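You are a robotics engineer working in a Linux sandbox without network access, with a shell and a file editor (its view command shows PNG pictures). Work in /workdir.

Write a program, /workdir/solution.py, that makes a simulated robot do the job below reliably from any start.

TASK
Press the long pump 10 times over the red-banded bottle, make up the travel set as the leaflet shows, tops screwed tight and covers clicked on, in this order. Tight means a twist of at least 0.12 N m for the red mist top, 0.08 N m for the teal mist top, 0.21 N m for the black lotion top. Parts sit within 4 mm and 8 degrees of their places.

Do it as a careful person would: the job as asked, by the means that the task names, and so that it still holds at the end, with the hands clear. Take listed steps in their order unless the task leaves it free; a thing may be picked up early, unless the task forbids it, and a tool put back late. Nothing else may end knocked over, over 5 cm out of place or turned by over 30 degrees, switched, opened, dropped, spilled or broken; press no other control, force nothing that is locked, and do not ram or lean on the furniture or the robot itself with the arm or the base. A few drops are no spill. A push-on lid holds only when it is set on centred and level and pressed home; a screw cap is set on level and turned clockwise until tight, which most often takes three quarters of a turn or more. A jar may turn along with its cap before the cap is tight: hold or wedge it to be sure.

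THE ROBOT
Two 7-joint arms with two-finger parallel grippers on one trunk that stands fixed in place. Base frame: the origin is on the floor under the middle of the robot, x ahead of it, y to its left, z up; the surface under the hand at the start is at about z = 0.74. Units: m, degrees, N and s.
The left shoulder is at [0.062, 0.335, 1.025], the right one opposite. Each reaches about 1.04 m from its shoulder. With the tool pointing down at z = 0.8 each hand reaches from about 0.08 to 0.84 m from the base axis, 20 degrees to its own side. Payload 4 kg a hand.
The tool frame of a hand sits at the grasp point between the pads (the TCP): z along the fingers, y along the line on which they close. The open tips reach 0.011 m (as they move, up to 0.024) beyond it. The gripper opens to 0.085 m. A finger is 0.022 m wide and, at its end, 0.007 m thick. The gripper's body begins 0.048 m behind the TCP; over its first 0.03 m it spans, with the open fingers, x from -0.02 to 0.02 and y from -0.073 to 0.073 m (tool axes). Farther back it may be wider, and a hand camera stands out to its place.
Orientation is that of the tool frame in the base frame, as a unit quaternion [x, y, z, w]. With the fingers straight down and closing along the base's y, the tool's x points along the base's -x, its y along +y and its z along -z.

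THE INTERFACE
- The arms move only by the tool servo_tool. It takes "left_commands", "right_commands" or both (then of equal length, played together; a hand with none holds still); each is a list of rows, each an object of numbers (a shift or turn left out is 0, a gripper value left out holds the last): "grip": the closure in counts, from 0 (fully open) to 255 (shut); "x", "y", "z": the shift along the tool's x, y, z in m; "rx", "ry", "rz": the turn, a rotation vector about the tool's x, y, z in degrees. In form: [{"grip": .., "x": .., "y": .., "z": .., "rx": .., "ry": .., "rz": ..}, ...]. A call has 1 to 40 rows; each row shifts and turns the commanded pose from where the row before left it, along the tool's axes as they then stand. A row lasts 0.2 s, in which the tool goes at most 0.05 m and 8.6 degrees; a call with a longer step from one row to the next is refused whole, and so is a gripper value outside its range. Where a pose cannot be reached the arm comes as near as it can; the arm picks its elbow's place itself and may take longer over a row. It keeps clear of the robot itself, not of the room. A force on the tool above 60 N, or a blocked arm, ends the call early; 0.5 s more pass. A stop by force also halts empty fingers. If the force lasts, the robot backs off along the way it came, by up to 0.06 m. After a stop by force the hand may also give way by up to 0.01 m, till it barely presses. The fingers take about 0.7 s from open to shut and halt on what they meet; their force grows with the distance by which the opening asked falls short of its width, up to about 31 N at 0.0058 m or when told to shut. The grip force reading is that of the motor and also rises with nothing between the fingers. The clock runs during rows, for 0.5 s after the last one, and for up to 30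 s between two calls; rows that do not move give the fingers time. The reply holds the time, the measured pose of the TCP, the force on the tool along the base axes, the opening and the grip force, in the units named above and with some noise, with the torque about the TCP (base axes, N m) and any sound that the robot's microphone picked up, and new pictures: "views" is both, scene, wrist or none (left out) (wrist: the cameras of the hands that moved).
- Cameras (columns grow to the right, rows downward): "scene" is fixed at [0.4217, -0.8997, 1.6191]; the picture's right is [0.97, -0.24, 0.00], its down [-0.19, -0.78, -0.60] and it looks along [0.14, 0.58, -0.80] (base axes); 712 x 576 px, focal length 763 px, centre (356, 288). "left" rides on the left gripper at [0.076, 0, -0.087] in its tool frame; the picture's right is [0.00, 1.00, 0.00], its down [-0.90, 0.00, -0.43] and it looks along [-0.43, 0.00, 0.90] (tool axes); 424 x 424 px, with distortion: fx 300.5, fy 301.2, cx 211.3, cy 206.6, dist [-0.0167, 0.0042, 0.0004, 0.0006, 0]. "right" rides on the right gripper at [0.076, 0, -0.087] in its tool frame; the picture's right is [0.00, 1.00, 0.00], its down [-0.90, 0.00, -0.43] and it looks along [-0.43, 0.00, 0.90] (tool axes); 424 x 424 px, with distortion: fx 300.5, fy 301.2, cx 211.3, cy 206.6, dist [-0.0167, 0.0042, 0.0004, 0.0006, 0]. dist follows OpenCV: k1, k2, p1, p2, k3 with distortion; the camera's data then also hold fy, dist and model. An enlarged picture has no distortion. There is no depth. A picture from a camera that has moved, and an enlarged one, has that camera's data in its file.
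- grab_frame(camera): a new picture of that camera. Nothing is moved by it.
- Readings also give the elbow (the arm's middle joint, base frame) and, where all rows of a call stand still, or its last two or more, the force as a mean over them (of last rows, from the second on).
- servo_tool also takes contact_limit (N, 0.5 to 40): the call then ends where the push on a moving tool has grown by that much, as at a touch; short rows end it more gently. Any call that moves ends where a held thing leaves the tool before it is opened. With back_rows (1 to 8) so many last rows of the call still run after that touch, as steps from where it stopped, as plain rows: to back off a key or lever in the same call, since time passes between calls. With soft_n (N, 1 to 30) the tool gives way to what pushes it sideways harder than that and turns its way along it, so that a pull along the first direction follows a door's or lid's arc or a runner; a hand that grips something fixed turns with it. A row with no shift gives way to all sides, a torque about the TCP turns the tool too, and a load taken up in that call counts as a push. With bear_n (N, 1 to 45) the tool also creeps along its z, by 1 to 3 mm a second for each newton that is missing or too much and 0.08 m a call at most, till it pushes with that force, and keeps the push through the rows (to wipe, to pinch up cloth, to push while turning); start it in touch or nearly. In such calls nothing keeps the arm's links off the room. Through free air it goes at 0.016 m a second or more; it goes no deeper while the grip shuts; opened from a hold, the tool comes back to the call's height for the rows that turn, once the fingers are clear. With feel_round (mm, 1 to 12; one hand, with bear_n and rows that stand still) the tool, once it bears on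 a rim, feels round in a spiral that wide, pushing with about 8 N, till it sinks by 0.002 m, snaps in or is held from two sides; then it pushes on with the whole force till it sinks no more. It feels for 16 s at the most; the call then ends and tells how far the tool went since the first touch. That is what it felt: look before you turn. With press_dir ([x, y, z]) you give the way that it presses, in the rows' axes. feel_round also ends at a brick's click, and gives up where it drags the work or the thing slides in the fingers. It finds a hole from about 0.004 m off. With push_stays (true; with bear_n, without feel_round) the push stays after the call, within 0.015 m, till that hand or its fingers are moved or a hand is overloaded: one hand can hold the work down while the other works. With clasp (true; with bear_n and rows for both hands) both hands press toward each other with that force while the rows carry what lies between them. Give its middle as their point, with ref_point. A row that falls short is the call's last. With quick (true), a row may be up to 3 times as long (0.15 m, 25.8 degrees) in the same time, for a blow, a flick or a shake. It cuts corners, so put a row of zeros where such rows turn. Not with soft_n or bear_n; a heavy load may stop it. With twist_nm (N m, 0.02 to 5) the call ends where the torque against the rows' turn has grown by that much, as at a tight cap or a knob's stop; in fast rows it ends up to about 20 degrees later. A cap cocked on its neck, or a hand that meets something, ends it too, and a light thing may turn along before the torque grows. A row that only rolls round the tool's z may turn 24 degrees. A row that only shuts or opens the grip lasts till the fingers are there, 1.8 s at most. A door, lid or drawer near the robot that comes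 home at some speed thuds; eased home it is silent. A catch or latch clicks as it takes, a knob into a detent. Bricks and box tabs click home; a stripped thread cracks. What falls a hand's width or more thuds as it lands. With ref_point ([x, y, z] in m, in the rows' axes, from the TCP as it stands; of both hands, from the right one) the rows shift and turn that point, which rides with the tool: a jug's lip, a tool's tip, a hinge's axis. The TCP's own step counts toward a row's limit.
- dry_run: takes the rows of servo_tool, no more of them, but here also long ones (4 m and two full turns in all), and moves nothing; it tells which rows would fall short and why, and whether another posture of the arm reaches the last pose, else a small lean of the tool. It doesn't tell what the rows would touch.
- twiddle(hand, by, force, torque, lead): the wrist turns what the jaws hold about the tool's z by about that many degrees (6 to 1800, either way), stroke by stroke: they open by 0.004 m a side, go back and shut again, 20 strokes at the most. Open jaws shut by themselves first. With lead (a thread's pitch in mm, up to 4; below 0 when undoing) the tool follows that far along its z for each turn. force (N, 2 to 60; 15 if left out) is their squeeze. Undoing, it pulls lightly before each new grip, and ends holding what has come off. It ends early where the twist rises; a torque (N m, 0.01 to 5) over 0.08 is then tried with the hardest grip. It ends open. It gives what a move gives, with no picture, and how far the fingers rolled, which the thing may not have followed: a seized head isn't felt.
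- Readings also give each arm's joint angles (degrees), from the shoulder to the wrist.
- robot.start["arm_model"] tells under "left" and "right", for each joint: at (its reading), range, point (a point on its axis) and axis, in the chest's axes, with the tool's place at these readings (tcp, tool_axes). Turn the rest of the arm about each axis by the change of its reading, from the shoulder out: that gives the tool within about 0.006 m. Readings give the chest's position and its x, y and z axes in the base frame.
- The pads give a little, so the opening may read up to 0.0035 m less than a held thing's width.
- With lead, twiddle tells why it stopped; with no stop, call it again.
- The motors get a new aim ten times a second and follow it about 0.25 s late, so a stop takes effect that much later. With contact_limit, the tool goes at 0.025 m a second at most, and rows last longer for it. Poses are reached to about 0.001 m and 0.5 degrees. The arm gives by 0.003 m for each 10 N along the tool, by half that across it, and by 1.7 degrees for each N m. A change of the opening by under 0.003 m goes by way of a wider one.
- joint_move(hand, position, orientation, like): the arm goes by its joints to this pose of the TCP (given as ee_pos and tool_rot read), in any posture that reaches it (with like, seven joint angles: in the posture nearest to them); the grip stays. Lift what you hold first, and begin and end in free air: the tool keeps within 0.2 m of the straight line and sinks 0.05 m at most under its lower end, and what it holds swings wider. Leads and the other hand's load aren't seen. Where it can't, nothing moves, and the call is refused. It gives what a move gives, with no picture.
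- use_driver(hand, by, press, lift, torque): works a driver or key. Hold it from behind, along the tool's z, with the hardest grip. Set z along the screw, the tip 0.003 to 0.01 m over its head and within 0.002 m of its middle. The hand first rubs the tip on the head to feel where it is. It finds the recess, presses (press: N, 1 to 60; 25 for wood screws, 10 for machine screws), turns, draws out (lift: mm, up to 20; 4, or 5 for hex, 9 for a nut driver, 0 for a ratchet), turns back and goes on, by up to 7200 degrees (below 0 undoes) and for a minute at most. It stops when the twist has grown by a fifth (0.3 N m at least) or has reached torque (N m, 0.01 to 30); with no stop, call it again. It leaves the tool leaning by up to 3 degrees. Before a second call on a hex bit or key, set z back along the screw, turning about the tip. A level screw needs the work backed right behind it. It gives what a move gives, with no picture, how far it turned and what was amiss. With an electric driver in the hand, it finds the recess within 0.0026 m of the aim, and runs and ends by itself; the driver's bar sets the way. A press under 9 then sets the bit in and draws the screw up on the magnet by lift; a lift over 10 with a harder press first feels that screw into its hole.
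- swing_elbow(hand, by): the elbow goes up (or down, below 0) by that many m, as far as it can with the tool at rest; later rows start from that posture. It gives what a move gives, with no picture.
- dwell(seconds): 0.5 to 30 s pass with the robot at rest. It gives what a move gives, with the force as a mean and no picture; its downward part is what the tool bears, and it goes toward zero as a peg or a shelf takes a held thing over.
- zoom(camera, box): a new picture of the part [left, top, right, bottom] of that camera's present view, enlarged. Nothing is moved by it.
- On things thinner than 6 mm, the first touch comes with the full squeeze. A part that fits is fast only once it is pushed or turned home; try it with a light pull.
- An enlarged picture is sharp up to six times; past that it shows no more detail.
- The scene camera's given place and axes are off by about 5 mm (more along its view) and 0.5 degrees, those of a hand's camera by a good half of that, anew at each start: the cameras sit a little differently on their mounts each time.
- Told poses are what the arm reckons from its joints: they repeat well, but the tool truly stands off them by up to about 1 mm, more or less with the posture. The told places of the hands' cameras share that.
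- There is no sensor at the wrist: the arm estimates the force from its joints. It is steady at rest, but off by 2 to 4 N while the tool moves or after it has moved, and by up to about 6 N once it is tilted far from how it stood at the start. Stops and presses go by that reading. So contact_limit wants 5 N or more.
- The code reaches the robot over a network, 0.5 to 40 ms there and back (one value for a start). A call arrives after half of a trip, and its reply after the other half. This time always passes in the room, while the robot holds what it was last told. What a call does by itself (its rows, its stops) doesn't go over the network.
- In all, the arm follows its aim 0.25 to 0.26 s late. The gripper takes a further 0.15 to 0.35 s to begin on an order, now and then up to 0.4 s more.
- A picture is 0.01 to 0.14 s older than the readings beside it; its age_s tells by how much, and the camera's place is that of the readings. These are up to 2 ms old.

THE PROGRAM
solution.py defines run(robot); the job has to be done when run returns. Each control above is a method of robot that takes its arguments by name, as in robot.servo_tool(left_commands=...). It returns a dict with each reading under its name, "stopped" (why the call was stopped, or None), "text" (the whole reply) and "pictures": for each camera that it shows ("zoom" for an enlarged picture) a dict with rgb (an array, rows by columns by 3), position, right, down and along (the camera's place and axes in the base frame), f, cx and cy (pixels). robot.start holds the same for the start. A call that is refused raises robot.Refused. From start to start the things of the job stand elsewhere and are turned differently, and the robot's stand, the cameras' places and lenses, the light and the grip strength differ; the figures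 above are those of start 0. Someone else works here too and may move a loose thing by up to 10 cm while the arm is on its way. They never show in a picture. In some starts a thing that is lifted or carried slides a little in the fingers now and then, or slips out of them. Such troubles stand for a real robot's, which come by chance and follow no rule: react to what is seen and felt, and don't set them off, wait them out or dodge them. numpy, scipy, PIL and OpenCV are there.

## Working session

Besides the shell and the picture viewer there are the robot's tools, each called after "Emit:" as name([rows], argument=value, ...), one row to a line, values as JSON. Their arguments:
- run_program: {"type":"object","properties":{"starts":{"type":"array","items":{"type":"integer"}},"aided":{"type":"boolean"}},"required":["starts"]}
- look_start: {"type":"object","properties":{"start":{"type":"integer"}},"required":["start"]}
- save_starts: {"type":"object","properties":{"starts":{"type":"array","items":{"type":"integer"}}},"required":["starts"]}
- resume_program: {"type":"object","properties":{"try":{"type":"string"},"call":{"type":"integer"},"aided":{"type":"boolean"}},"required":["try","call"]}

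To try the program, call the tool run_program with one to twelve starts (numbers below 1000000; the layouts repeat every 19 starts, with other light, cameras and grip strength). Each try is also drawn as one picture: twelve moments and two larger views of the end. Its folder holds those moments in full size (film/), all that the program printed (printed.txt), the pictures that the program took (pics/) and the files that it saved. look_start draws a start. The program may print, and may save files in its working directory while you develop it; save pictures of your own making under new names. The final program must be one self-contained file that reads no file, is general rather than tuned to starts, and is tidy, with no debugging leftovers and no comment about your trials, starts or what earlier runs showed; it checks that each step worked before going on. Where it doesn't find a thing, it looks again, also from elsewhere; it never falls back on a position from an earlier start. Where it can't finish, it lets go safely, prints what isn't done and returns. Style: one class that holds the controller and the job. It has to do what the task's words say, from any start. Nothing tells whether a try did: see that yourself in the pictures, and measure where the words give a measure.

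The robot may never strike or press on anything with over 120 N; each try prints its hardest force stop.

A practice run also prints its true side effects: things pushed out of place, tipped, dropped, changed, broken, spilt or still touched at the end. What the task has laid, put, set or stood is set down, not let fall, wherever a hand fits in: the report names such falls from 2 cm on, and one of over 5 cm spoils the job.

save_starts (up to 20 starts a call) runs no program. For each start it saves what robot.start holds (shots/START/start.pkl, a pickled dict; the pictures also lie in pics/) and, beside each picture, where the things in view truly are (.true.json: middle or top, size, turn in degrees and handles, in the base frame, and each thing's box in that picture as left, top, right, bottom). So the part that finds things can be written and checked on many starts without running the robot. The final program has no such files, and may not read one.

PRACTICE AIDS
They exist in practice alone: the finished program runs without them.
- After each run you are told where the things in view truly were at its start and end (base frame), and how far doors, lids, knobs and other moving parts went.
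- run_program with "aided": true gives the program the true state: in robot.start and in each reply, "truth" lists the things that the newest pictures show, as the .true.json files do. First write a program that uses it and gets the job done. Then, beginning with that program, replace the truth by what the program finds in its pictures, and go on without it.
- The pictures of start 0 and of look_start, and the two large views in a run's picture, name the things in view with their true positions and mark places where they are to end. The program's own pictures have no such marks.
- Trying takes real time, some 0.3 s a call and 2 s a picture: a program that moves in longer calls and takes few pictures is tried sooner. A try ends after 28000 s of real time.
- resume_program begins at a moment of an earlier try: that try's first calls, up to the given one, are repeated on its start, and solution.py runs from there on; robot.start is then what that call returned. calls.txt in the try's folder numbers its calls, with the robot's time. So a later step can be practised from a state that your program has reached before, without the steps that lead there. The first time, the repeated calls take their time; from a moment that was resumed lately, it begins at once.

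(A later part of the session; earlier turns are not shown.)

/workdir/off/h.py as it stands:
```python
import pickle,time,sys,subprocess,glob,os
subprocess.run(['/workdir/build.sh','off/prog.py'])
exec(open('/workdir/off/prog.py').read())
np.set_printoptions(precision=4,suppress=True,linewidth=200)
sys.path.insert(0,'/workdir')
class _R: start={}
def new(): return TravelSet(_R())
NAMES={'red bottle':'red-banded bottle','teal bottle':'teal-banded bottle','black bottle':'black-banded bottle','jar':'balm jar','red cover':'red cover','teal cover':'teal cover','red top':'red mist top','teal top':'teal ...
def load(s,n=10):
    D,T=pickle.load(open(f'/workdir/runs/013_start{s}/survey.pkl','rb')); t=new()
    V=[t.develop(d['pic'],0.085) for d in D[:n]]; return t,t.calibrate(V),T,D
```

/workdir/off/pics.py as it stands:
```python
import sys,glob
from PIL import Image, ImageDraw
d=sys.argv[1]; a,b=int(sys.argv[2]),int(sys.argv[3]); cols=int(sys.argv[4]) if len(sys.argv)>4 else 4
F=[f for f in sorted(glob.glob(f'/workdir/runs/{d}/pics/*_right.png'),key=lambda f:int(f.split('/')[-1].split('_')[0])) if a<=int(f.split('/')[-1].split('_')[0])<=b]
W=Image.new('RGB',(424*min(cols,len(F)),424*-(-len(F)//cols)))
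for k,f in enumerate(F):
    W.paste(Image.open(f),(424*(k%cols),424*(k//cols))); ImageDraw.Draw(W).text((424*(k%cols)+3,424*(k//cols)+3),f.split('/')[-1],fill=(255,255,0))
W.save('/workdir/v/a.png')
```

View /workdir/v/a.png

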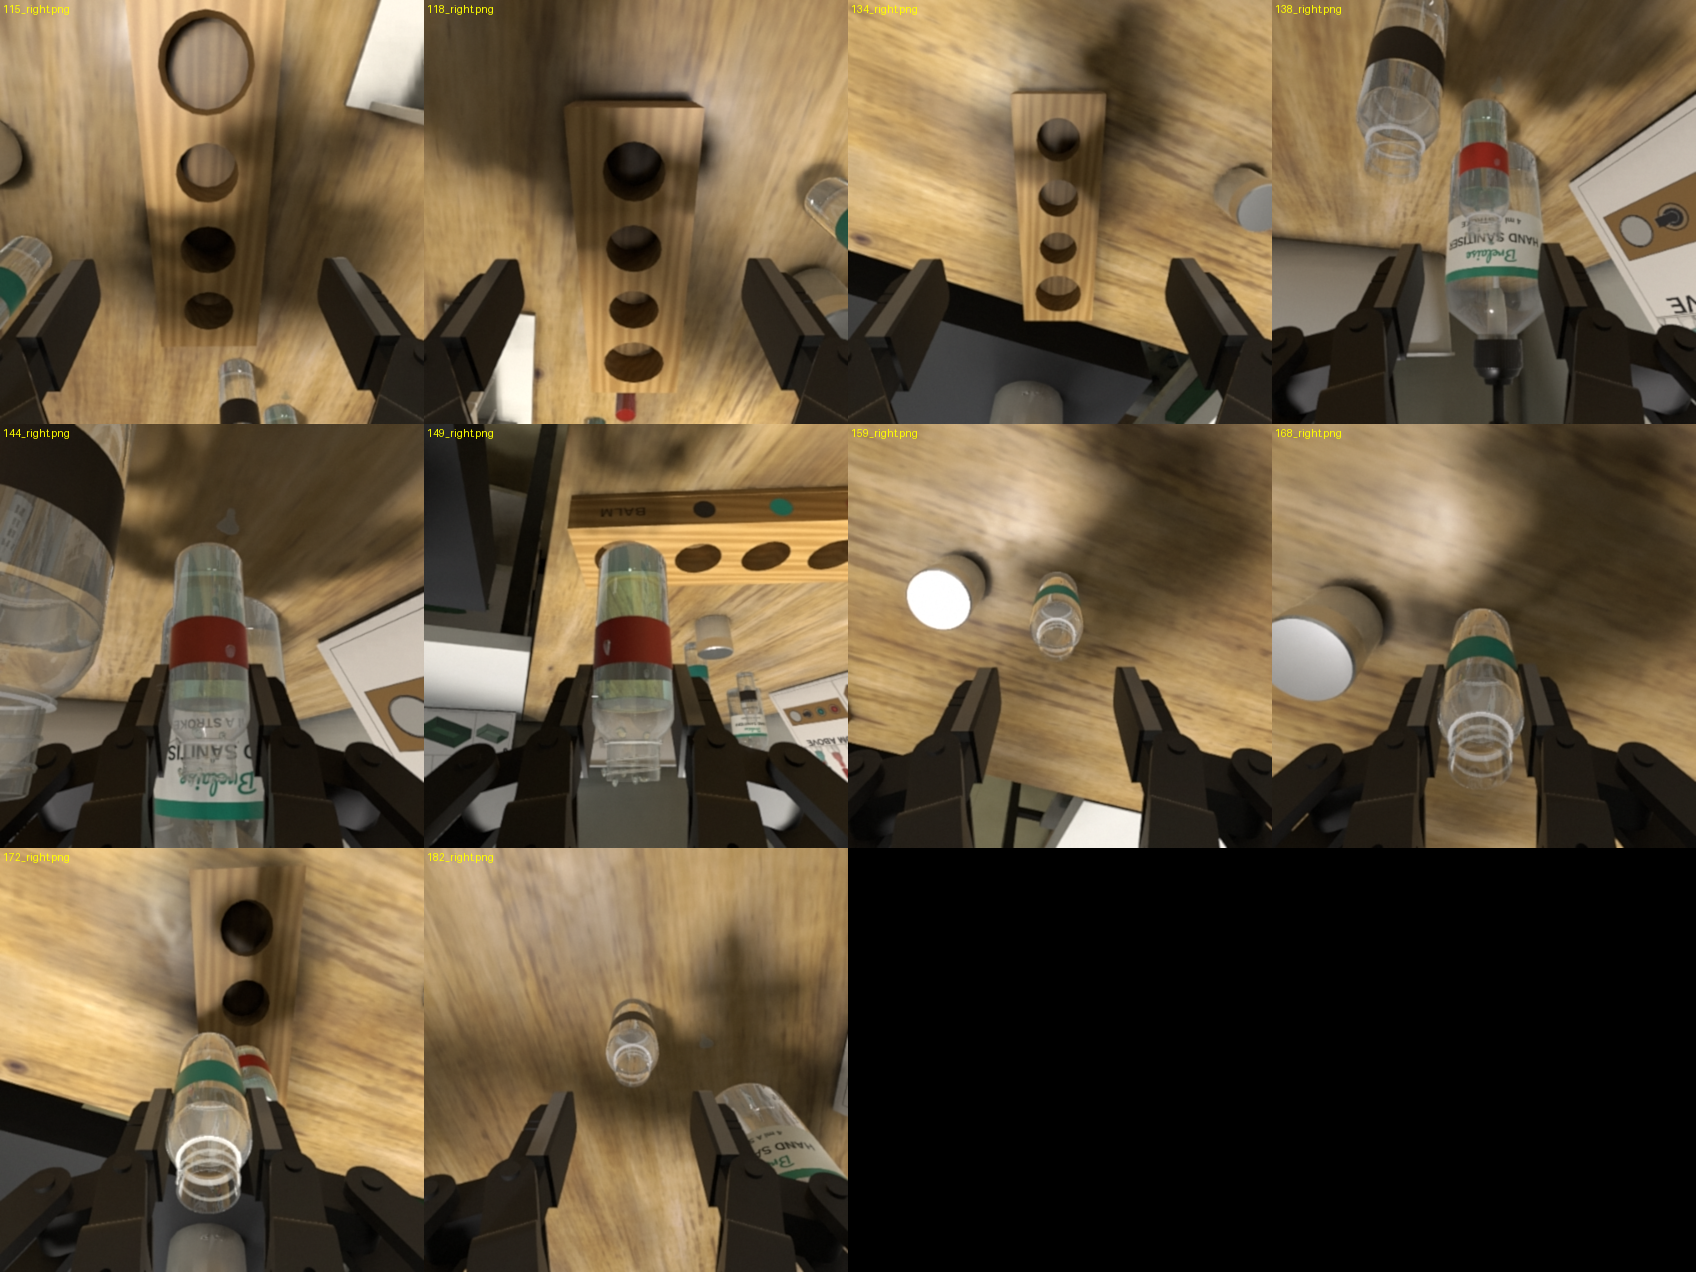

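```bash
cd /workdir; ls runs/033_start70/pics | grep right.png | sort -n | tr '\n' ' ' | sed 's/_right.png//g'; echo;  ls runs/033_start80/pics | grep right.png | sort -n | tr '\n' ' ' | sed 's/_right.png//g'
```

```text
000 005 007 010 012 014 017 019 022 024 027 030 035 038 042 051 061 065 068 111 124 127 130 134 149 153 161 166 179 186 190 201 211 215 229 236 240 250 294 300 304 316 358 367 371 381 421 436 454 457 460 463 478 481 487 491 502 508 512 523 535 538 541 544 549 556 562 565 568 571 574 577 580 583 586 590 593 596 599 602 607 610 613 617 620 623 626 629 632 635 638 641 644 647 650 654 657 660 663 666 669 672 675 678 681 684 687 690 696 699 702 705 708 711 714 717 720 723 726 729 732 735 739 742 745 748 751 754 757 760 763 766 769 772 775 778 
000 004 007 009 012 014 016 019 021 024 026 029 034 037 041 049 060 064 067 113 128 132 138 143 153 160 164 175 184 189 202 209 214 224 282 292 296 307 363 366 370 373 379 383 394 422 437 450 464 477 491 504 518 535 538 541 544 556 559 566 570 583 590 594 605 615 619 622 625 630 636 640 650 653 656 
```

```bash
cd /workdir; python3 off/pics.py 033_start70 523 572 4; cp v/a.png v/b.png;  python3 off/pics.py 033_start80 615 645 4
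```

```text
(no output)
```

View /workdir/v/b.png

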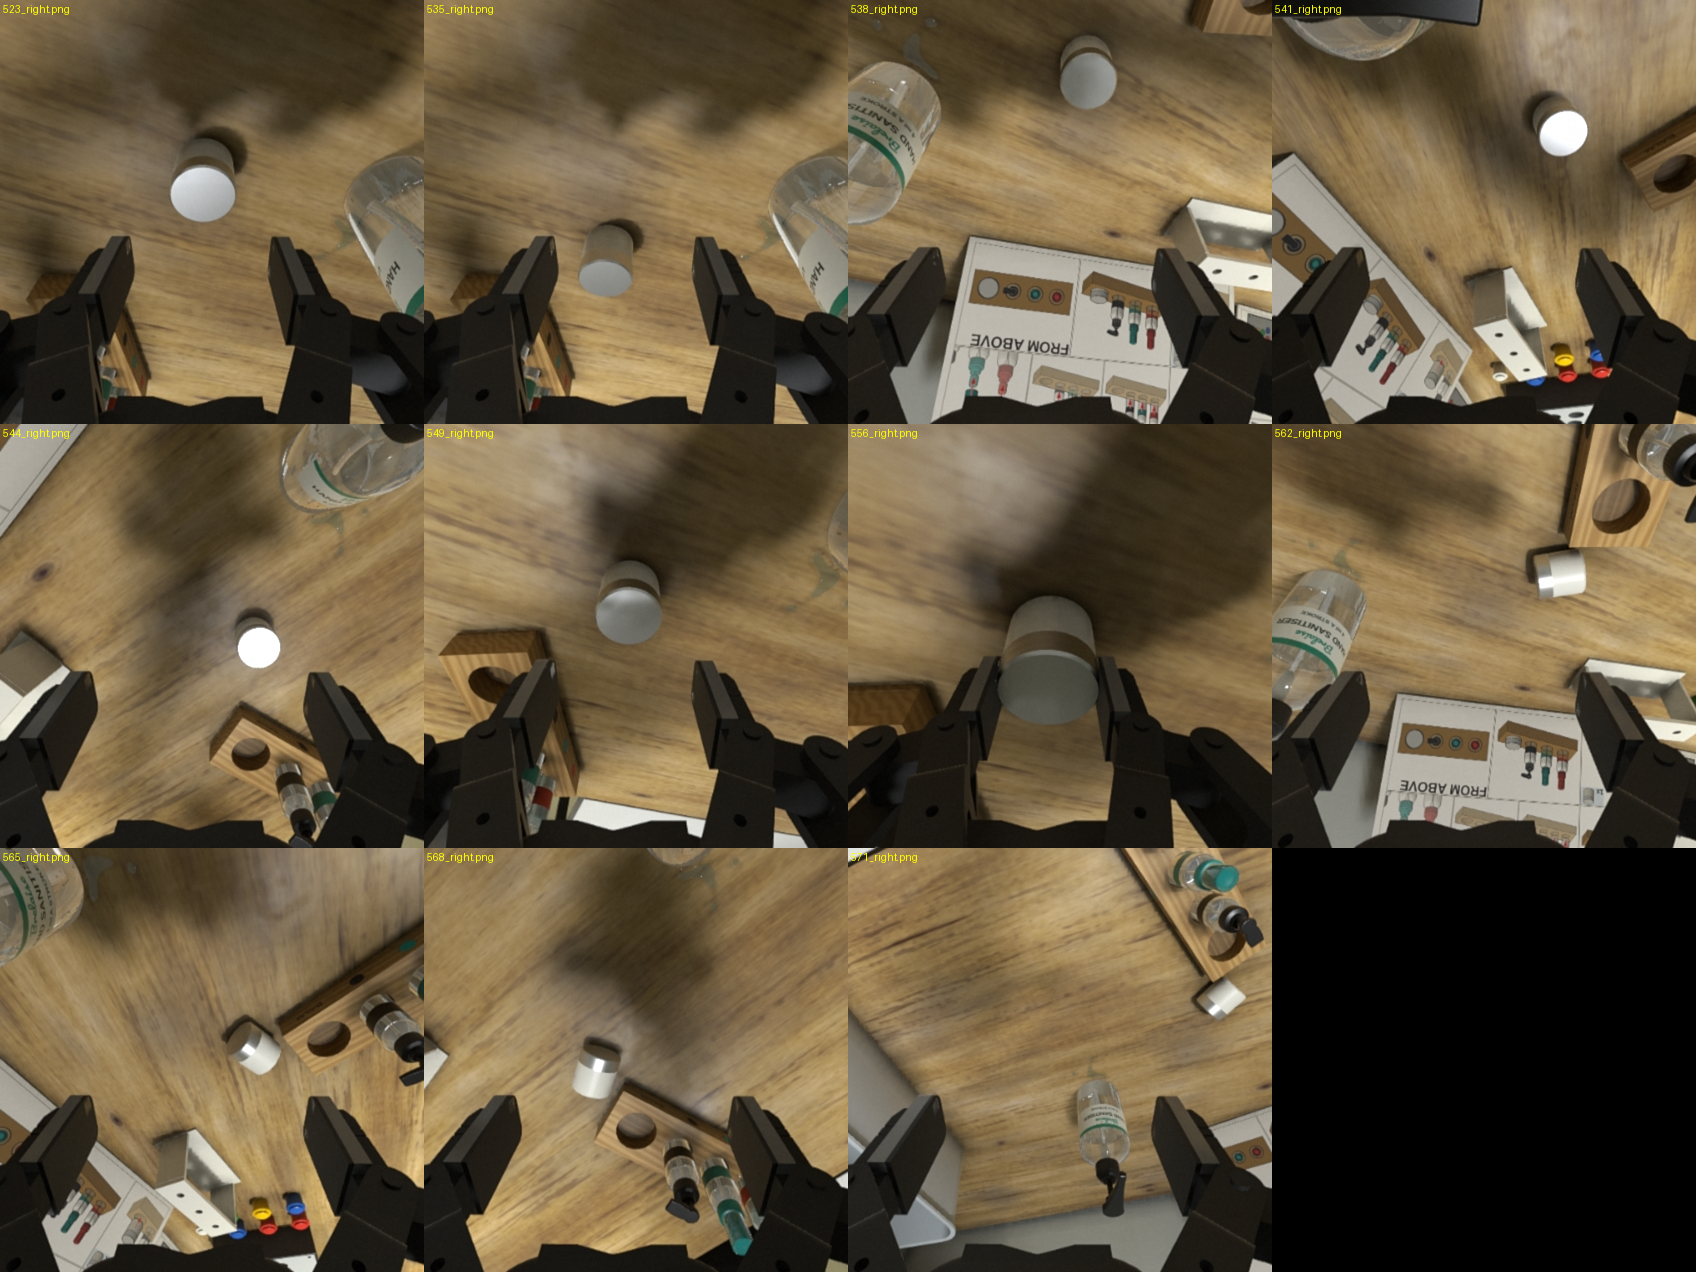

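View /workdir/v/a.png

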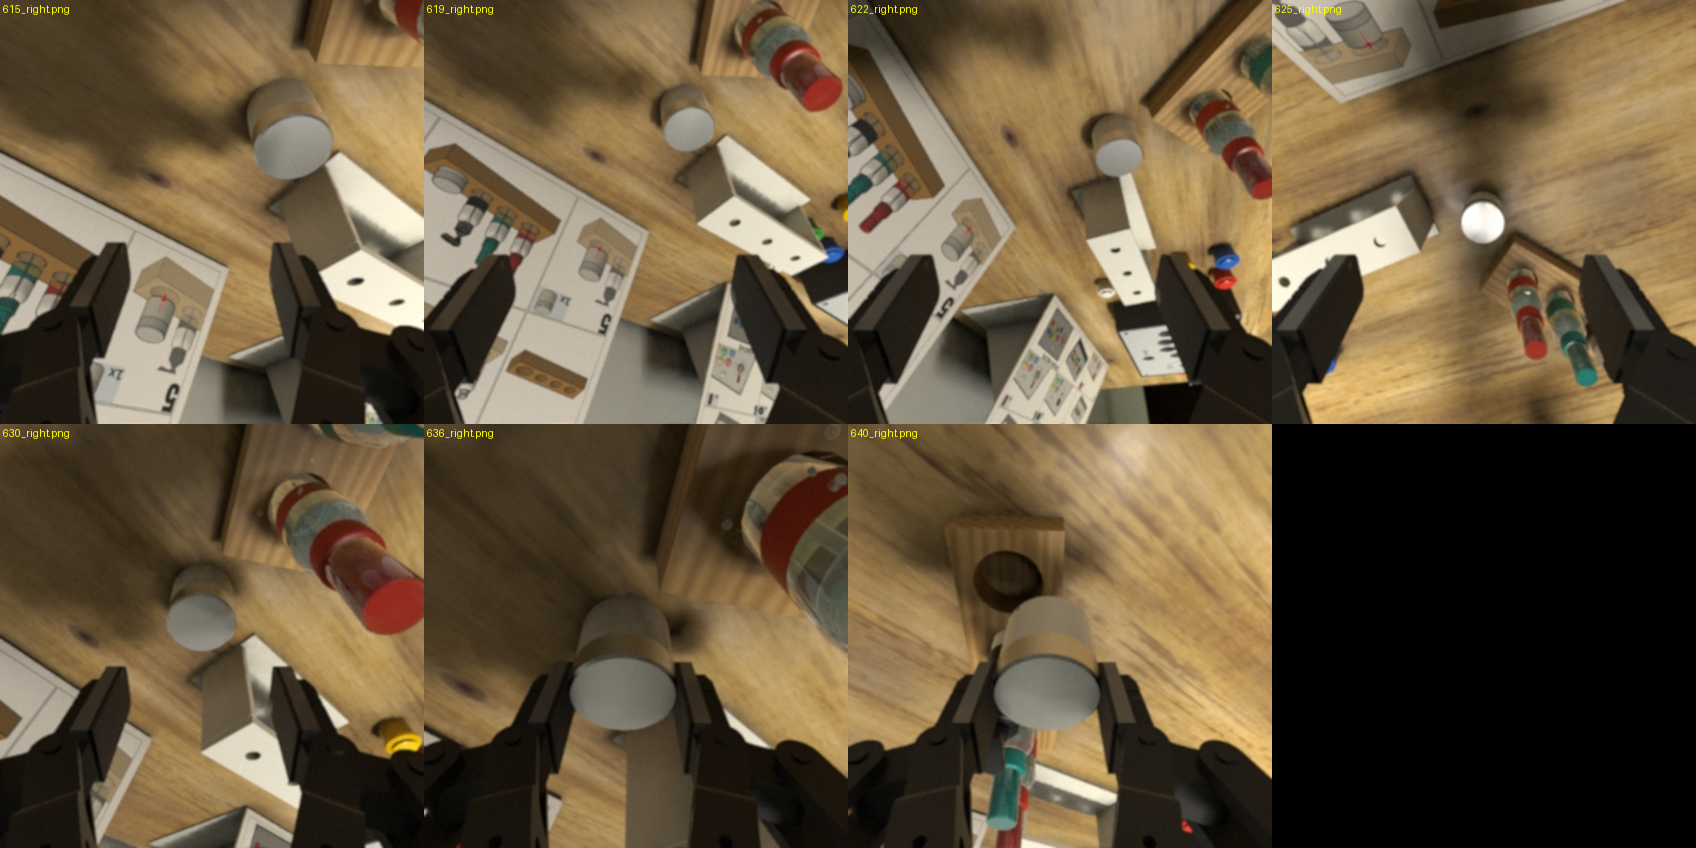

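```bash
cd /workdir; ls runs | cut -c1-3 | sort | uniq -c | tr '\n' ';'; echo; for d in runs/0{14,15,16,17,18,19,20,21,22,23,24,25,26,27,33}_*; do [ -f $d/printed.txt ] && grep -H "slipped\|Not done" $d/printed.txt | cut -c6-130; done
```

```text
      1 002;      1 003;      1 004;      1 005;      1 006;      1 007;      1 008;      1 009;      1 010;      3 011;      3 012;     10 013;      9 014;      4 015;      1 016;      1 017;      1 018;      1 019;     12 020;     12 021;      1 022;      1 023;     12 024;      1 025;     12 026;     10 027;      5 028;      6 029;      6 030;      9 031;      9 032;     12 033;
015_start11/printed.txt:Not done: the black bottle, bringing the left hand in, the red top, the teal top, the black top, taki
015_start16/printed.txt:Not done: the red top, the teal top, the black top, taking the left hand away, the red cover, the tea
015_start3/printed.txt:placing the caddy: the caddy slipped out of the fingers
015_start3/printed.txt:Not done: placing the caddy, the red bottle, the teal bottle, the black bottle, bringing the left hand
015_start7/printed.txt:Not done: the black bottle, bringing the left hand in, the red top, the teal top, the black top, takin
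019_start16/printed.txt:Not done: turning the lotion spout, the red cover, the teal cover, the jar
020_start6/printed.txt:Not done: looking over the table, filling the red bottle, placing the caddy, the red bottle, the teal 
021_start0/printed.txt:Not done: turning the lotion spout, the red cover, the teal cover, the jar
021_start1/printed.txt:Not done: tightening the red top, setting on the teal top, tightening the teal top, setting on the bla
021_start10/printed.txt:Not done: tightening the red top, setting on the teal top, tightening the teal top, setting on the bl
021_start11/printed.txt:Not done: turning the lotion spout, the red cover, the teal cover, the jar
021_start2/printed.txt:the red bottle: the red bottle slipped out of the fingers
021_start2/printed.txt:Not done: tightening the red top, setting on the teal top, tightening the teal top, setting on the bla
021_start4/printed.txt:tightening the black top: the black top slipped out of the fingers
021_start4/printed.txt:Not done: tightening the black top, taking the left hand away, turning the lotion spout, the red cover
024_start20/printed.txt:filling the red bottle: the red bottle slipped out of the fingers
024_start20/printed.txt:the red cover: the red cover slipped out of the fingers
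024_start28/printed.txt:the red bottle: the red bottle slipped out of the fingers
024_start28/printed.txt:Not done: the red top, the teal top, the black top, taking the left hand away, turning the lotion spo
026_start46/printed.txt:the teal bottle: the teal bottle slipped out of the fingers
026_start49/printed.txt:the red top: the red top slipped out of the fingers
027_start49/printed.txt:placing the caddy: the caddy slipped out of the fingers
027_start49/printed.txt:the red top: the red top slipped out of the fingers
027_start49/printed.txt:Not done: the red top, the teal top, the black top, taking the left hand away, turning the lotion spo
027_start53/printed.txt:Not done: bringing the left hand in, the red top, the teal top, the black top, taking the left hand a
033_start70/printed.txt:placing the caddy: the caddy slipped out of the fingers
033_start70/printed.txt:the jar: the jar slipped out of the fingers
033_start70/printed.txt:Not done: the jar, checking the set
033_start72/printed.txt:Not done: the red top, the teal top, the black top, taking the left hand away, turning the lotion spo
```

```bash
cd /workdir; cat dev/drop4.py; ls dev; for d in runs/0{21,24,27}_*; do [ -f $d/log.txt ] && grep -H "work spot" $d/log.txt | cut -c6-130; done
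```

```text
class Dev4(Dev):
    def find_lying(s,name,views,centre,half):
        p,f=super().find_lying(name,views,centre,half); T=s.robot.T.get(NAMES[name],{})
        c=p[:3]-0.026*pointing(p[3],p[4])
        log('    lying',len(views),'fit %.2f'%f,p,'err',((c-T.get('centre',0))*1000).round(1),'slope',90-T.get('tilt',0),'age',s.robot.n-s.robot.seen.get(T.get('name'),0)); return p,f
    def unwind(s):
        log('    unwind'); super().unwind()
    def lay_down(s):
        log('    LAY DOWN',s.held['part'],s.held['pitch'],s.held['tries']); super().lay_down()
    def take(s,name,pose,part=None):
        log('    TAKE',name,part,pose); super().take(name,pose,part)
def begin(robot):
    job=Dev4(Proxy(robot,0)); job.robot.job=job; return job
def run(robot):
    job=begin(robot); job.title='survey'; job.survey(); rng=np.random.default_rng(SEED+int(abs(robot.start['right_ee_pos'][0])*1e4))
    for name in ['red top','black top','teal top']:
        try:
            job.title='drop '+name; log('==',job.title)
            home=dict(job.things[name],lift=0.085,aside=True); home['base']+=0.007
            if not job.persist('first fetch',lambda:job.fetch(name,home)): break
            p0=job.things[name]['place']; aim=np.array([0.47,-0.38])+rng.uniform(-.08,.08,2)
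            d=(aim-p0)/np.linalg.norm(aim-p0); far=rng.uniform(0.0,0.2); yaw=job.pose()[3]
            job.travel(np.vstack([job.carrying(p0+far*d,job.table+h,yaw+np.array([0,20,-20.])) for h in (0.175,0.21)]))
            rows=job.rows('right',[shifted(job.pose(),0.06*d)],0.012,8); rows[0]['grip']=job.counts(open_gap(name))
            job.servo('right',rows); job.servo('right',[{}]*8); job.look(); log('DROP',name,'far %.2f'%far,job.err(name))
            job.things[name]['place']=job.things[name]['place']
            try: job.fingers(0)
            except RuntimeError as e: log(e)
            job.title='recover '+name; log('==',job.title)
            ok=job.persist(job.title,lambda:job.fetch(name,home))
            log('RECOVERED',name,ok,job.err(name))
            if job.held:
                job.title='back '+name; job.persist(job.title,lambda:job.held and job.put_aside()); job.look(); log('BACK',job.err(name))
        except Exception: log(traceback.format_exc()); job.held=None; job.come_clear()
        job.save()
    print('done')
SEED=1
base.py
cap.py
drop.py
drop2.py
drop3.py
drop4.py
e1.py
e2.py
e3.py
e4.py
e5.py
e6.py
e7.py
e8.py
e9.py
harness.py
kin.py
resume.py
x.py
x1.py
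x20.py
021_start0/log.txt:    work spot (array([ 0.47, -0.3 ]), 30, -60)
021_start1/log.txt:    work spot (array([ 0.49, -0.46]), -150, -60)
021_start10/log.txt:    work spot (array([ 0.43, -0.3 ]), 30, -60)
021_start11/log.txt:    work spot (array([ 0.45, -0.36]), 30, -60)
021_start11/log.txt:    work spot (array([ 0.45, -0.32]), 30, -60)
021_start2/log.txt:    work spot (array([ 0.49, -0.46]), -150, -60)
021_start3/log.txt:    work spot (array([ 0.59, -0.4 ]), -142, -52)
021_start4/log.txt:    work spot (array([ 0.59, -0.38]), -142, -52)
021_start5/log.txt:    work spot (array([ 0.47, -0.46]), 30, -60)
021_start6/log.txt:    work spot (array([ 0.45, -0.34]), 30, -60)
021_start7/log.txt:    work spot (array([ 0.51, -0.44]), -150, -60)
021_start8/log.txt:    work spot (array([ 0.55, -0.34]), -142, -52)
021_start9/log.txt:    work spot (array([ 0.43, -0.34]), 30, -60)
024_start12/log.txt:    work spot (array([ 0.41, -0.52]), 22, -68)
024_start13/log.txt:    work spot (array([ 0.37, -0.44]), 22, -68)
024_start14/log.txt:    work spot (array([ 0.39, -0.24]), 22, -68)
024_start15/log.txt:    work spot (array([ 0.43, -0.06]), 14, -76)
024_start16/log.txt:    work spot (array([ 0.47, -0.38]), 30, -60)
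024_start17/log.txt:    work spot (array([ 0.53, -0.34]), -142, -52)
024_start18/log.txt:    work spot (array([ 0.51, -0.42]), 30, -60)
024_start20/log.txt:    work spot (array([ 0.49, -0.46]), -150, -60)
024_start21/log.txt:    work spot (array([ 0.49, -0.46]), -150, -60)
024_start23/log.txt:    work spot (array([ 0.59, -0.38]), -142, -52)
024_start25/log.txt:    work spot (array([ 0.45, -0.34]), 30, -60)
024_start28/log.txt:    work spot (array([ 0.43, -0.34]), 30, -60)
027_start38/log.txt:    work spot (array([ 0.47, -0.28]), 30, -60)
027_start47/log.txt:    work spot (array([ 0.43, -0.34]), 30, -60)
027_start49/log.txt:    work spot (array([ 0.45, -0.36]), 30, -60)
027_start49/log.txt:    work spot (array([ 0.45, -0.36]), 30, -60)
027_start49/log.txt:    work spot (array([ 0.45, -0.36]), 30, -60)
027_start50/log.txt:    work spot (array([ 0.41, -0.52]), 22, -68)
027_start51/log.txt:    work spot (array([ 0.37, -0.44]), 22, -68)
027_start52/log.txt:    work spot (array([ 0.39, -0.24]), 22, -68)
027_start53/log.txt:    work spot (array([0.43, 0.  ]), -158, -68)
027_start54/log.txt:    work spot (array([ 0.47, -0.38]), 30, -60)
027_start55/log.txt:    work spot (array([ 0.53, -0.34]), -142, -52)
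027_start56/log.txt:    work spot (array([ 0.51, -0.44]), 30, -60)
```

View /workdir/runs/033_start72/film.png

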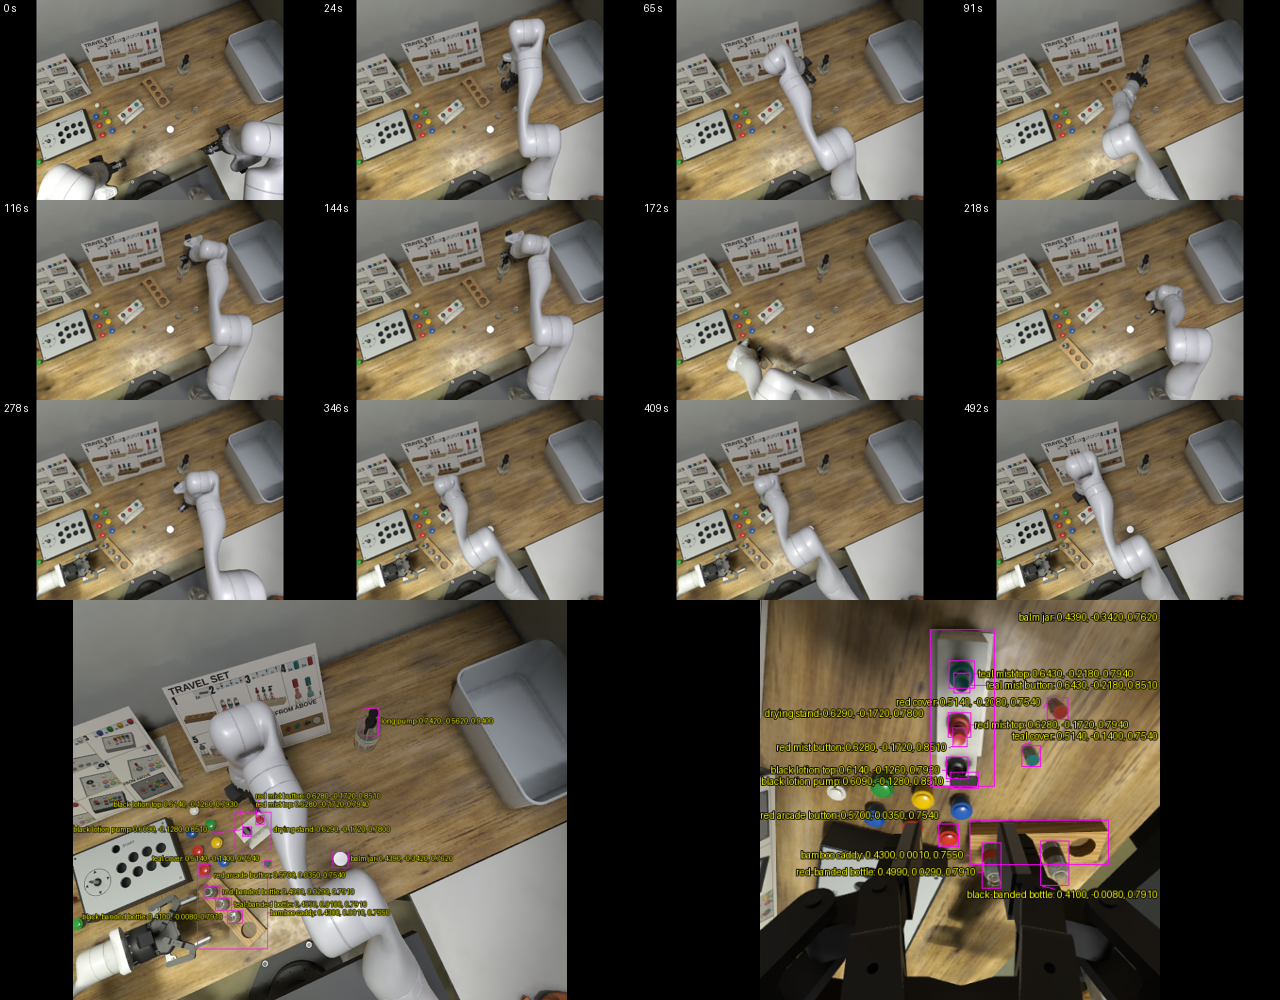

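```bash
cd /workdir; cat runs/024_start28/printed.txt | cut -c1-150; cat runs/027_start53/printed.txt | cut -c1-150; cat off/dbg.py; ls runs/027_start53 runs/024_start15
```

```text
the red bottle: the red bottle slipped out of the fingers
the red bottle: the red bottle has been moved
the red top: the red top did not go in
the red top: the red top is not on its thread
the red top: the left hand fell short: None
the red top: the left hand missed the bottle
the red top: the red top met something on its way down
the red top: the left hand missed the bottle
taking the hands clear: the red top did not go in
taking the hands clear: the red top did not go in
taking the hands clear: the red top did not go in
taking the hands clear: the red top did not go in
taking the hands clear: the red top did not go in
taking the hands clear: the red top did not go in
Not done: the red top, the teal top, the black top, taking the left hand away, turning the lotion spout, the red cover, the teal cover, the jar, check
bringing the left hand in: it found no way there; nothing moved
bringing the left hand in: it found no way there; nothing moved
bringing the left hand in: it found no way there; nothing moved
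bringing the left hand in: it found no way there; nothing moved
bringing the left hand in: it found no way there; nothing moved
bringing the left hand in: it found no way there; nothing moved
Not done: bringing the left hand in, the red top, the teal top, the black top, taking the left hand away, turning the lotion spout, the red cover, the
from fake import *
def why(s,poses,balls,skip=(),hand='right'):
    poses=np.atleast_2d(poses); r=s.room(poses,balls,skip,hand); i,b=np.unravel_index(r.argmin(),r.shape)
    P=poses[i,:3]+attitude(poses[i]).apply(balls[b,:3]); allof=list(s.things)+['left','right']
    d={n:s.distances(P[None],[m for m in allof if m!=n],hand)[0] for n in allof+['clutter/table']}
    n=min(d,key=lambda k:d[k]+(k!='clutter/table')*1e-9)
    return 'room %.1f pose %d %s ball %s vs %s strain %.2f'%(r.min()*1000,i,poses[i].round(3),balls[b].round(3),n,s.strain(poses,hand).max())
g0=Off.glide
def glide(s,path,hand='right',**k):
    balls=hand_balls(s.gap(hand))
    if 'gap' in k:
        if s.held and hand=='right': balls=np.vstack([balls,s.load_balls()])
        P=densify([s.pose(hand),*path],0.005,2)
        if s.room(P,balls,hand=hand).min()<0.005: print('    tight:',s.title,len(P),why(s,P,balls,hand=hand))
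    TravelSet.glide(s,path,hand,**k)
Off.glide=glide
def route(s,goal,hand,gap):
    r=TravelSet.route(s,goal,hand,gap)
    if r is None:
        balls=hand_balls(max(s.gap(hand),gap or 0))
        if s.held and hand=='right': balls=np.vstack([balls,s.load_balls()])
        s.nr=getattr(s,'nr',0)+1
        if s.nr<3: print('    no route:',s.title,'FROM',why(s,s.pose(hand),balls,hand=hand),'\n        TO',why(s,goal,balls,hand=hand))
    return r
Off.route=route
if __name__=='__main__':
    for s in sys.argv[1:]: print(s); trial(*cached(s))
runs/024_start15:
calls.txt
film
film.png
log.txt
pics
printed.txt
solution.py
state00.pkl
state01.pkl
state02.pkl
state03.pkl
state04.pkl
state05.pkl
state06.pkl
state07.pkl
state08.pkl
state09.pkl
state10.pkl
state11.pkl
state12.pkl
state13.pkl
state14.pkl
state15.pkl
views.pkl

runs/027_start53:
calls.txt
film
film.png
log.txt
pics
printed.txt
solution.py
state00.pkl
state01.pkl
state02.pkl
state03.pkl
state04.pkl
state05.pkl
state06.pkl
views.pkl
```

```bash
cd /workdir; grep -h "DROP.*cover\|RECOVERED.*cover\|DROP.*jar\|DROP.*bottle" runs/028_*/log.txt runs/029_*/log.txt runs/030_*/log.txt | cut -c1-170 | head -50; grep -n "cover" src_030/*.py | grep -i "ly\|HANDLE\|REST" | cut -c1-220; cat off/fake.py
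```

```text
DROP teal cover h 0.12 went 17 [0.363, -0.303, 0.754] tilt 0 age 0
DROP black bottle h 0.08 went 15 [0.471, -0.47, 0.785] tilt 0 age 0
DROP jar h 0.10 went 73 [0.478, -0.389, 0.762] tilt 180 age 0
DROP red cover h 0.14 went 16 [0.45, -0.253, 0.754] tilt 0 age 0
DROP teal bottle h 0.09 went 10 [0.418, -0.51, 0.785] tilt 0 age 0
DROP black bottle h 0.10 went 48 [0.462, -0.328, 0.756] tilt 90 age 0
DROP jar h 0.06 went 28 [0.44, -0.34, 0.762] tilt 0 age 0
DROP red cover h 0.10 went 9 [0.357, -0.289, 0.754] tilt 0 age 0
DROP teal bottle h 0.05 went 32 [0.454, -0.311, 0.785] tilt 0 age 0
DROP teal cover h 0.12 went 13 [0.408, -0.295, 0.754] tilt 0 age 0
DROP black bottle h 0.10 went 74 [0.502, -0.641, 0.756] tilt 90 age 0
DROP jar h 0.09 went 2 [0.32, -0.238, 0.762] tilt 0 age 0
DROP red cover h 0.06 went 11 [0.487, -0.191, 0.754] tilt 0 age 0
DROP teal bottle h 0.08 went 3 [0.481, -0.577, 0.785] tilt 0 age 0
DROP teal cover h 0.11 went 27 [0.416, -0.482, 0.749] tilt 90 age 0
DROP black bottle h 0.07 went 15 [0.515, -0.64, 0.785] tilt 0 age 0
DROP jar h 0.08 went 23 [0.383, -0.324, 0.762] tilt 0 age 0
DROP red cover h 0.14 went 20 [0.36, -0.584, 0.749] tilt 90 age 0
DROP teal bottle h 0.06 went 37 [0.368, -0.396, 0.756] tilt 90 age 0
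DROP teal cover h 0.15 went 2 [0.582, -0.521, 0.754] tilt 0 age 0
DROP black bottle h 0.06 went 12 [0.605, -0.331, 0.785] tilt 0 age 0
DROP jar h 0.07 went 23 [0.358, -0.427, 0.762] tilt 0 age 0
DROP red cover h 0.11 went 142 [0.586, -0.179, 0.749] tilt 90 age 0
DROP teal bottle h 0.09 went 51 [0.372, -0.31, 0.756] tilt 90 age 0
RECOVERED red cover False red cover err [186.2 410.1] tilt 180 z [0.74, 0.768]/0.7492 yaw 78.0/-10 (age 0)
RECOVERED teal cover False teal cover err [-26.3 -43.3] tilt 180 z [0.74, 0.768]/0.7400 yaw -161.0/100 (age 0)
RECOVERED red cover False red cover err [72.8 64. ] tilt 90 z [0.737, 0.761]/0.7405 yaw -66.0/-60 (age 0)
RECOVERED red cover False red cover err [ 6.3 13.7] tilt 90 z [0.736, 0.762]/0.7501 yaw 148.0/-121 (age 0)
RECOVERED teal cover False teal cover err [ 0.3 -0.1] tilt 180 z [0.74, 0.769]/0.7408 yaw 179.0/-50 (age 254)
RECOVERED red cover False red cover err [94.1 19.5] tilt 90 z [0.736, 0.762]/0.7399 yaw -82.0/-60 (age 0)
RECOVERED red cover False red cover err [238.5 502.6] tilt 179 z [0.74, 0.769]/0.7504 yaw -68.0/-19 (age 299)
RECOVERED teal cover False teal cover err [-30.  -89.3] tilt 0 z [0.74, 0.768]/0.7412 yaw -12.0/-90 (age 602)
RECOVERED red cover False red cover err [ 57.8 -22.8] tilt 90 z [0.737, 0.761]/0.7399 yaw 62.0/-170 (age 10)
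RECOVERED teal cover False teal cover err [-11.7  -3.9] tilt 90 z [0.737, 0.761]/0.7399 yaw 44.0/150 (age 0)
src_030/a_head.py:123:        shapes[f'lying {tint} cover'] = (flanks(tint, 0.009, 0.003, 0.025, 5) + arc(tint, 0.009, 0, -80, 80, 4, (0, 1))
from h import *
import traceback
class Refused(Exception): pass
class Fake:
    Refused=Refused
    def __init__(s,pose):
        s.P={'right':np.array(pose[:3],float),'left':np.array([.4,.4,1.15])}; s.R={'right':attitude(pose),'left':attitude([0,0,0,90,0])}
        s.yaw={'right':pose[3],'left':90.}; s.g={'right':.085,'left':.085}; s.t=0; s.calls=0; s.pics=0; s.job=None; s.turned=0; s.start=s.read()
    def read(s,stopped=None,text=''):
        r={'stopped':stopped,'text':text,'clock':s.t}
        for h in s.P:
            az=azimuth(s.P[h]-SHOULDER[h]); j=s.yaw[h]-az-180
            r.update({h+'_ee_pos':s.P[h].copy(),h+'_tool_rot':s.R[h].as_quat(),h+'_finger_gap':s.g[h],h+'_joint angles':[0]*6+[j if h=='right' else -j],h+'_contact_force':[0,0,0],h+'_ft_torque':[0,0,0]})
        return r
    def dry_run(s,**k):
        s.calls+=1; return {'text':'ok'}
    def joint_move(s,hand,position,orientation,like):
        s.P[hand]=np.array(position); s.R[hand]=Rotation.from_quat(orientation); s.yaw[hand]=90 if hand=='left' else 0; s.t+=8; return s.read()
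    def dwell(s,seconds): s.t+=seconds; return s.read()
    def servo_tool(s,left_commands=None,right_commands=None,**k):
        h='left' if left_commands else 'right'; s.calls+=1; s.t+=0.5; job=s.job
        for row in left_commands or right_commands:
            d=np.array([row.get(a,0) for a in 'xyz']); w=np.array([row.get('r'+a,0) for a in 'xyz'])
            assert np.linalg.norm(d)<0.05 and (np.linalg.norm(w)<8.6 or (np.linalg.norm(w)<24 and abs(w[:2]).max()<1e-9)),row
            s.P[h]=s.P[h]+s.R[h].apply(d); s.R[h]=s.R[h]*Rotation.from_rotvec(w,degrees=True)
            s.yaw[h]+=wrap(azimuth(s.R[h].apply([0,1,0]))-90-s.yaw[h]); s.t+=max(0.2,np.linalg.norm(d)/0.025 if 'contact_limit' in k else 0)
            if 'grip' in row:
                s.g[h]=np.interp(row['grip'],[0,80,160,200,255],[.085,.0583,.0312,.0184,0]); s.t+=0.6*(len(row)==1)
                tip=s.P[h]+s.R[h].apply([0,0,0.012])
                for n,t in job.things.items():
                    if kind_of(n) in GRIPS and np.linalg.norm(tip[:2]-t['place'])<0.016 and 0<tip[2]-t['base']-GRIPS[kind_of(n)][3]<0.032: s.g[h]=max(s.g[h],GRIPS[kind_of(n)][0])
        return s.read(text='heard: snap\n')
class Off(TravelSet):
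    def look(s): s.robot.pics+=1; s.robot.t+=0.7; return {}
    def spot(s,*a): return True
    def sharpen(s,views,shape,place,base): return place.copy(),1
    def inspect_load(s,v): pass
    def load_offset(s,v): return np.zeros(3)
    def candidates(s,views,shape,base,centre,half): return [(centre.copy(),1)]
    def find_lotion_spout(s,v): return wrap(s.things['black top']['yaw']),1
    def find_spout(s,v,p): return s.things['pump']['yaw'],1
    def lower(s,place,base,*k):
        s.move([s.carrying(place,base,s.pose()[3])],step=0.004,contact_limit=6); return 0
    def is_tight(s,t): super().is_tight(t); return True
    def nudge(s,shift,*a,**k):
        if abs(shift[2])==TRIAL_PULL and s.held and kind_of(s.held['name'])=='top': return
        if s.title.startswith('fill') and not s.held and s.gap()<0.002 and abs(shift[2])>0.003:
            s.robot.t+=1.2; z=s.robot.P['right'][2]
            if shift[2]<-0.02: s.robot.P['right'][2]-=0.028
            if shift[2]>0.02: s.robot.P['right'][2]+=0.028
            s.now.update(s.robot.read()); return
        return super().nudge(shift,*a,**k)
    def fetch(s,name,*a):
        super().fetch(name,*a); p=s.pose(); s.notes.append('%s y%.0f p%.0f'%(name[0]+name.split()[-1][0],p[3],p[4]))
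    def release(s,**k):
        if not k: s.notes[-1]+='>%.0f'%s.pose()[3]
        super().release(**k)
    def glide(s,path,hand='right',**k):
        balls=hand_balls(s.gap(hand))
        if k.get('step') in (0.025,0.04) and 'gap' in k:
            if s.held and hand=='right': balls=np.vstack([balls,s.load_balls()])
            r=s.room(densify([s.pose(hand),*path],0.005,2),balls,hand=hand).min()
            if r<0.005: s.notes.append('[room %.0f]'%(r*1000))
        super().glide(path,hand,**k)
    def work_spot(s):
        r=super().work_spot(); s.notes.append('spot %s %d way %d'%(r[0].round(2),r[1],r[2])); return r
    def steps(s):
        def w(t,f):
            def g(): s.title=t; f()
            return g
        return [(t,w(t,f)) for t,f in super().steps()[1:]]
def trial(state,pose):
    f=Fake(pose); j=Off(f); f.job=j; j.__dict__.update(state); j.notes=[]; t0=time.time()
    try: j.work()
    except Exception: print(traceback.format_exc())
    print('  ',' | '.join(j.notes)); print('   sim %.0f s, %d calls, %d pics, cpu %.0f'%(f.t,f.calls,f.pics,time.time()-t0)); return j
def surveyed(d):
    V=pickle.load(open(d+'/views.pkl','rb'))[:11]
    class S(TravelSet):
        def glide(s,*a,**k): pass
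        def get_ready(s,h): pass
        def spot(s,n,*a):
            SURE['bottle']=0.15; return super().spot(n,*a)
        def look(s): v=V.pop(0); return s.develop(v['pic'],v['gap'])
    T={}
    for v in V: T.update(v['truth'])
    pose=V[-1]['pose']; t=S(Fake(pose)); t.survey()
    print(d,' '.join('%s %.1f'%(n,1000*np.linalg.norm(t.things[n]['place']-T[NAMES[n]]['centre'][:2])) for n in THINGS if NAMES[n] in T),'leaflet' in t.things)
    t.things['pump']['yaw']=azimuth(np.subtract(T['long pump']['centre'],T['long pump']['handles'][0]))
    return {k:getattr(t,k) for k in ('mount','table','things','clutter','table_edge','slots')},pose
def cached(s):
    f=f'/workdir/off/sv{s}.pkl'
    if not os.path.exists(f): pickle.dump(surveyed(sorted(glob.glob(f'/workdir/runs/021_start{s}'))[-1]),open(f,'wb'))
    return pickle.load(open(f,'rb'))
if __name__=='__main__':
    for s in sys.argv[1:]: print(s); trial(*cached(s))
```

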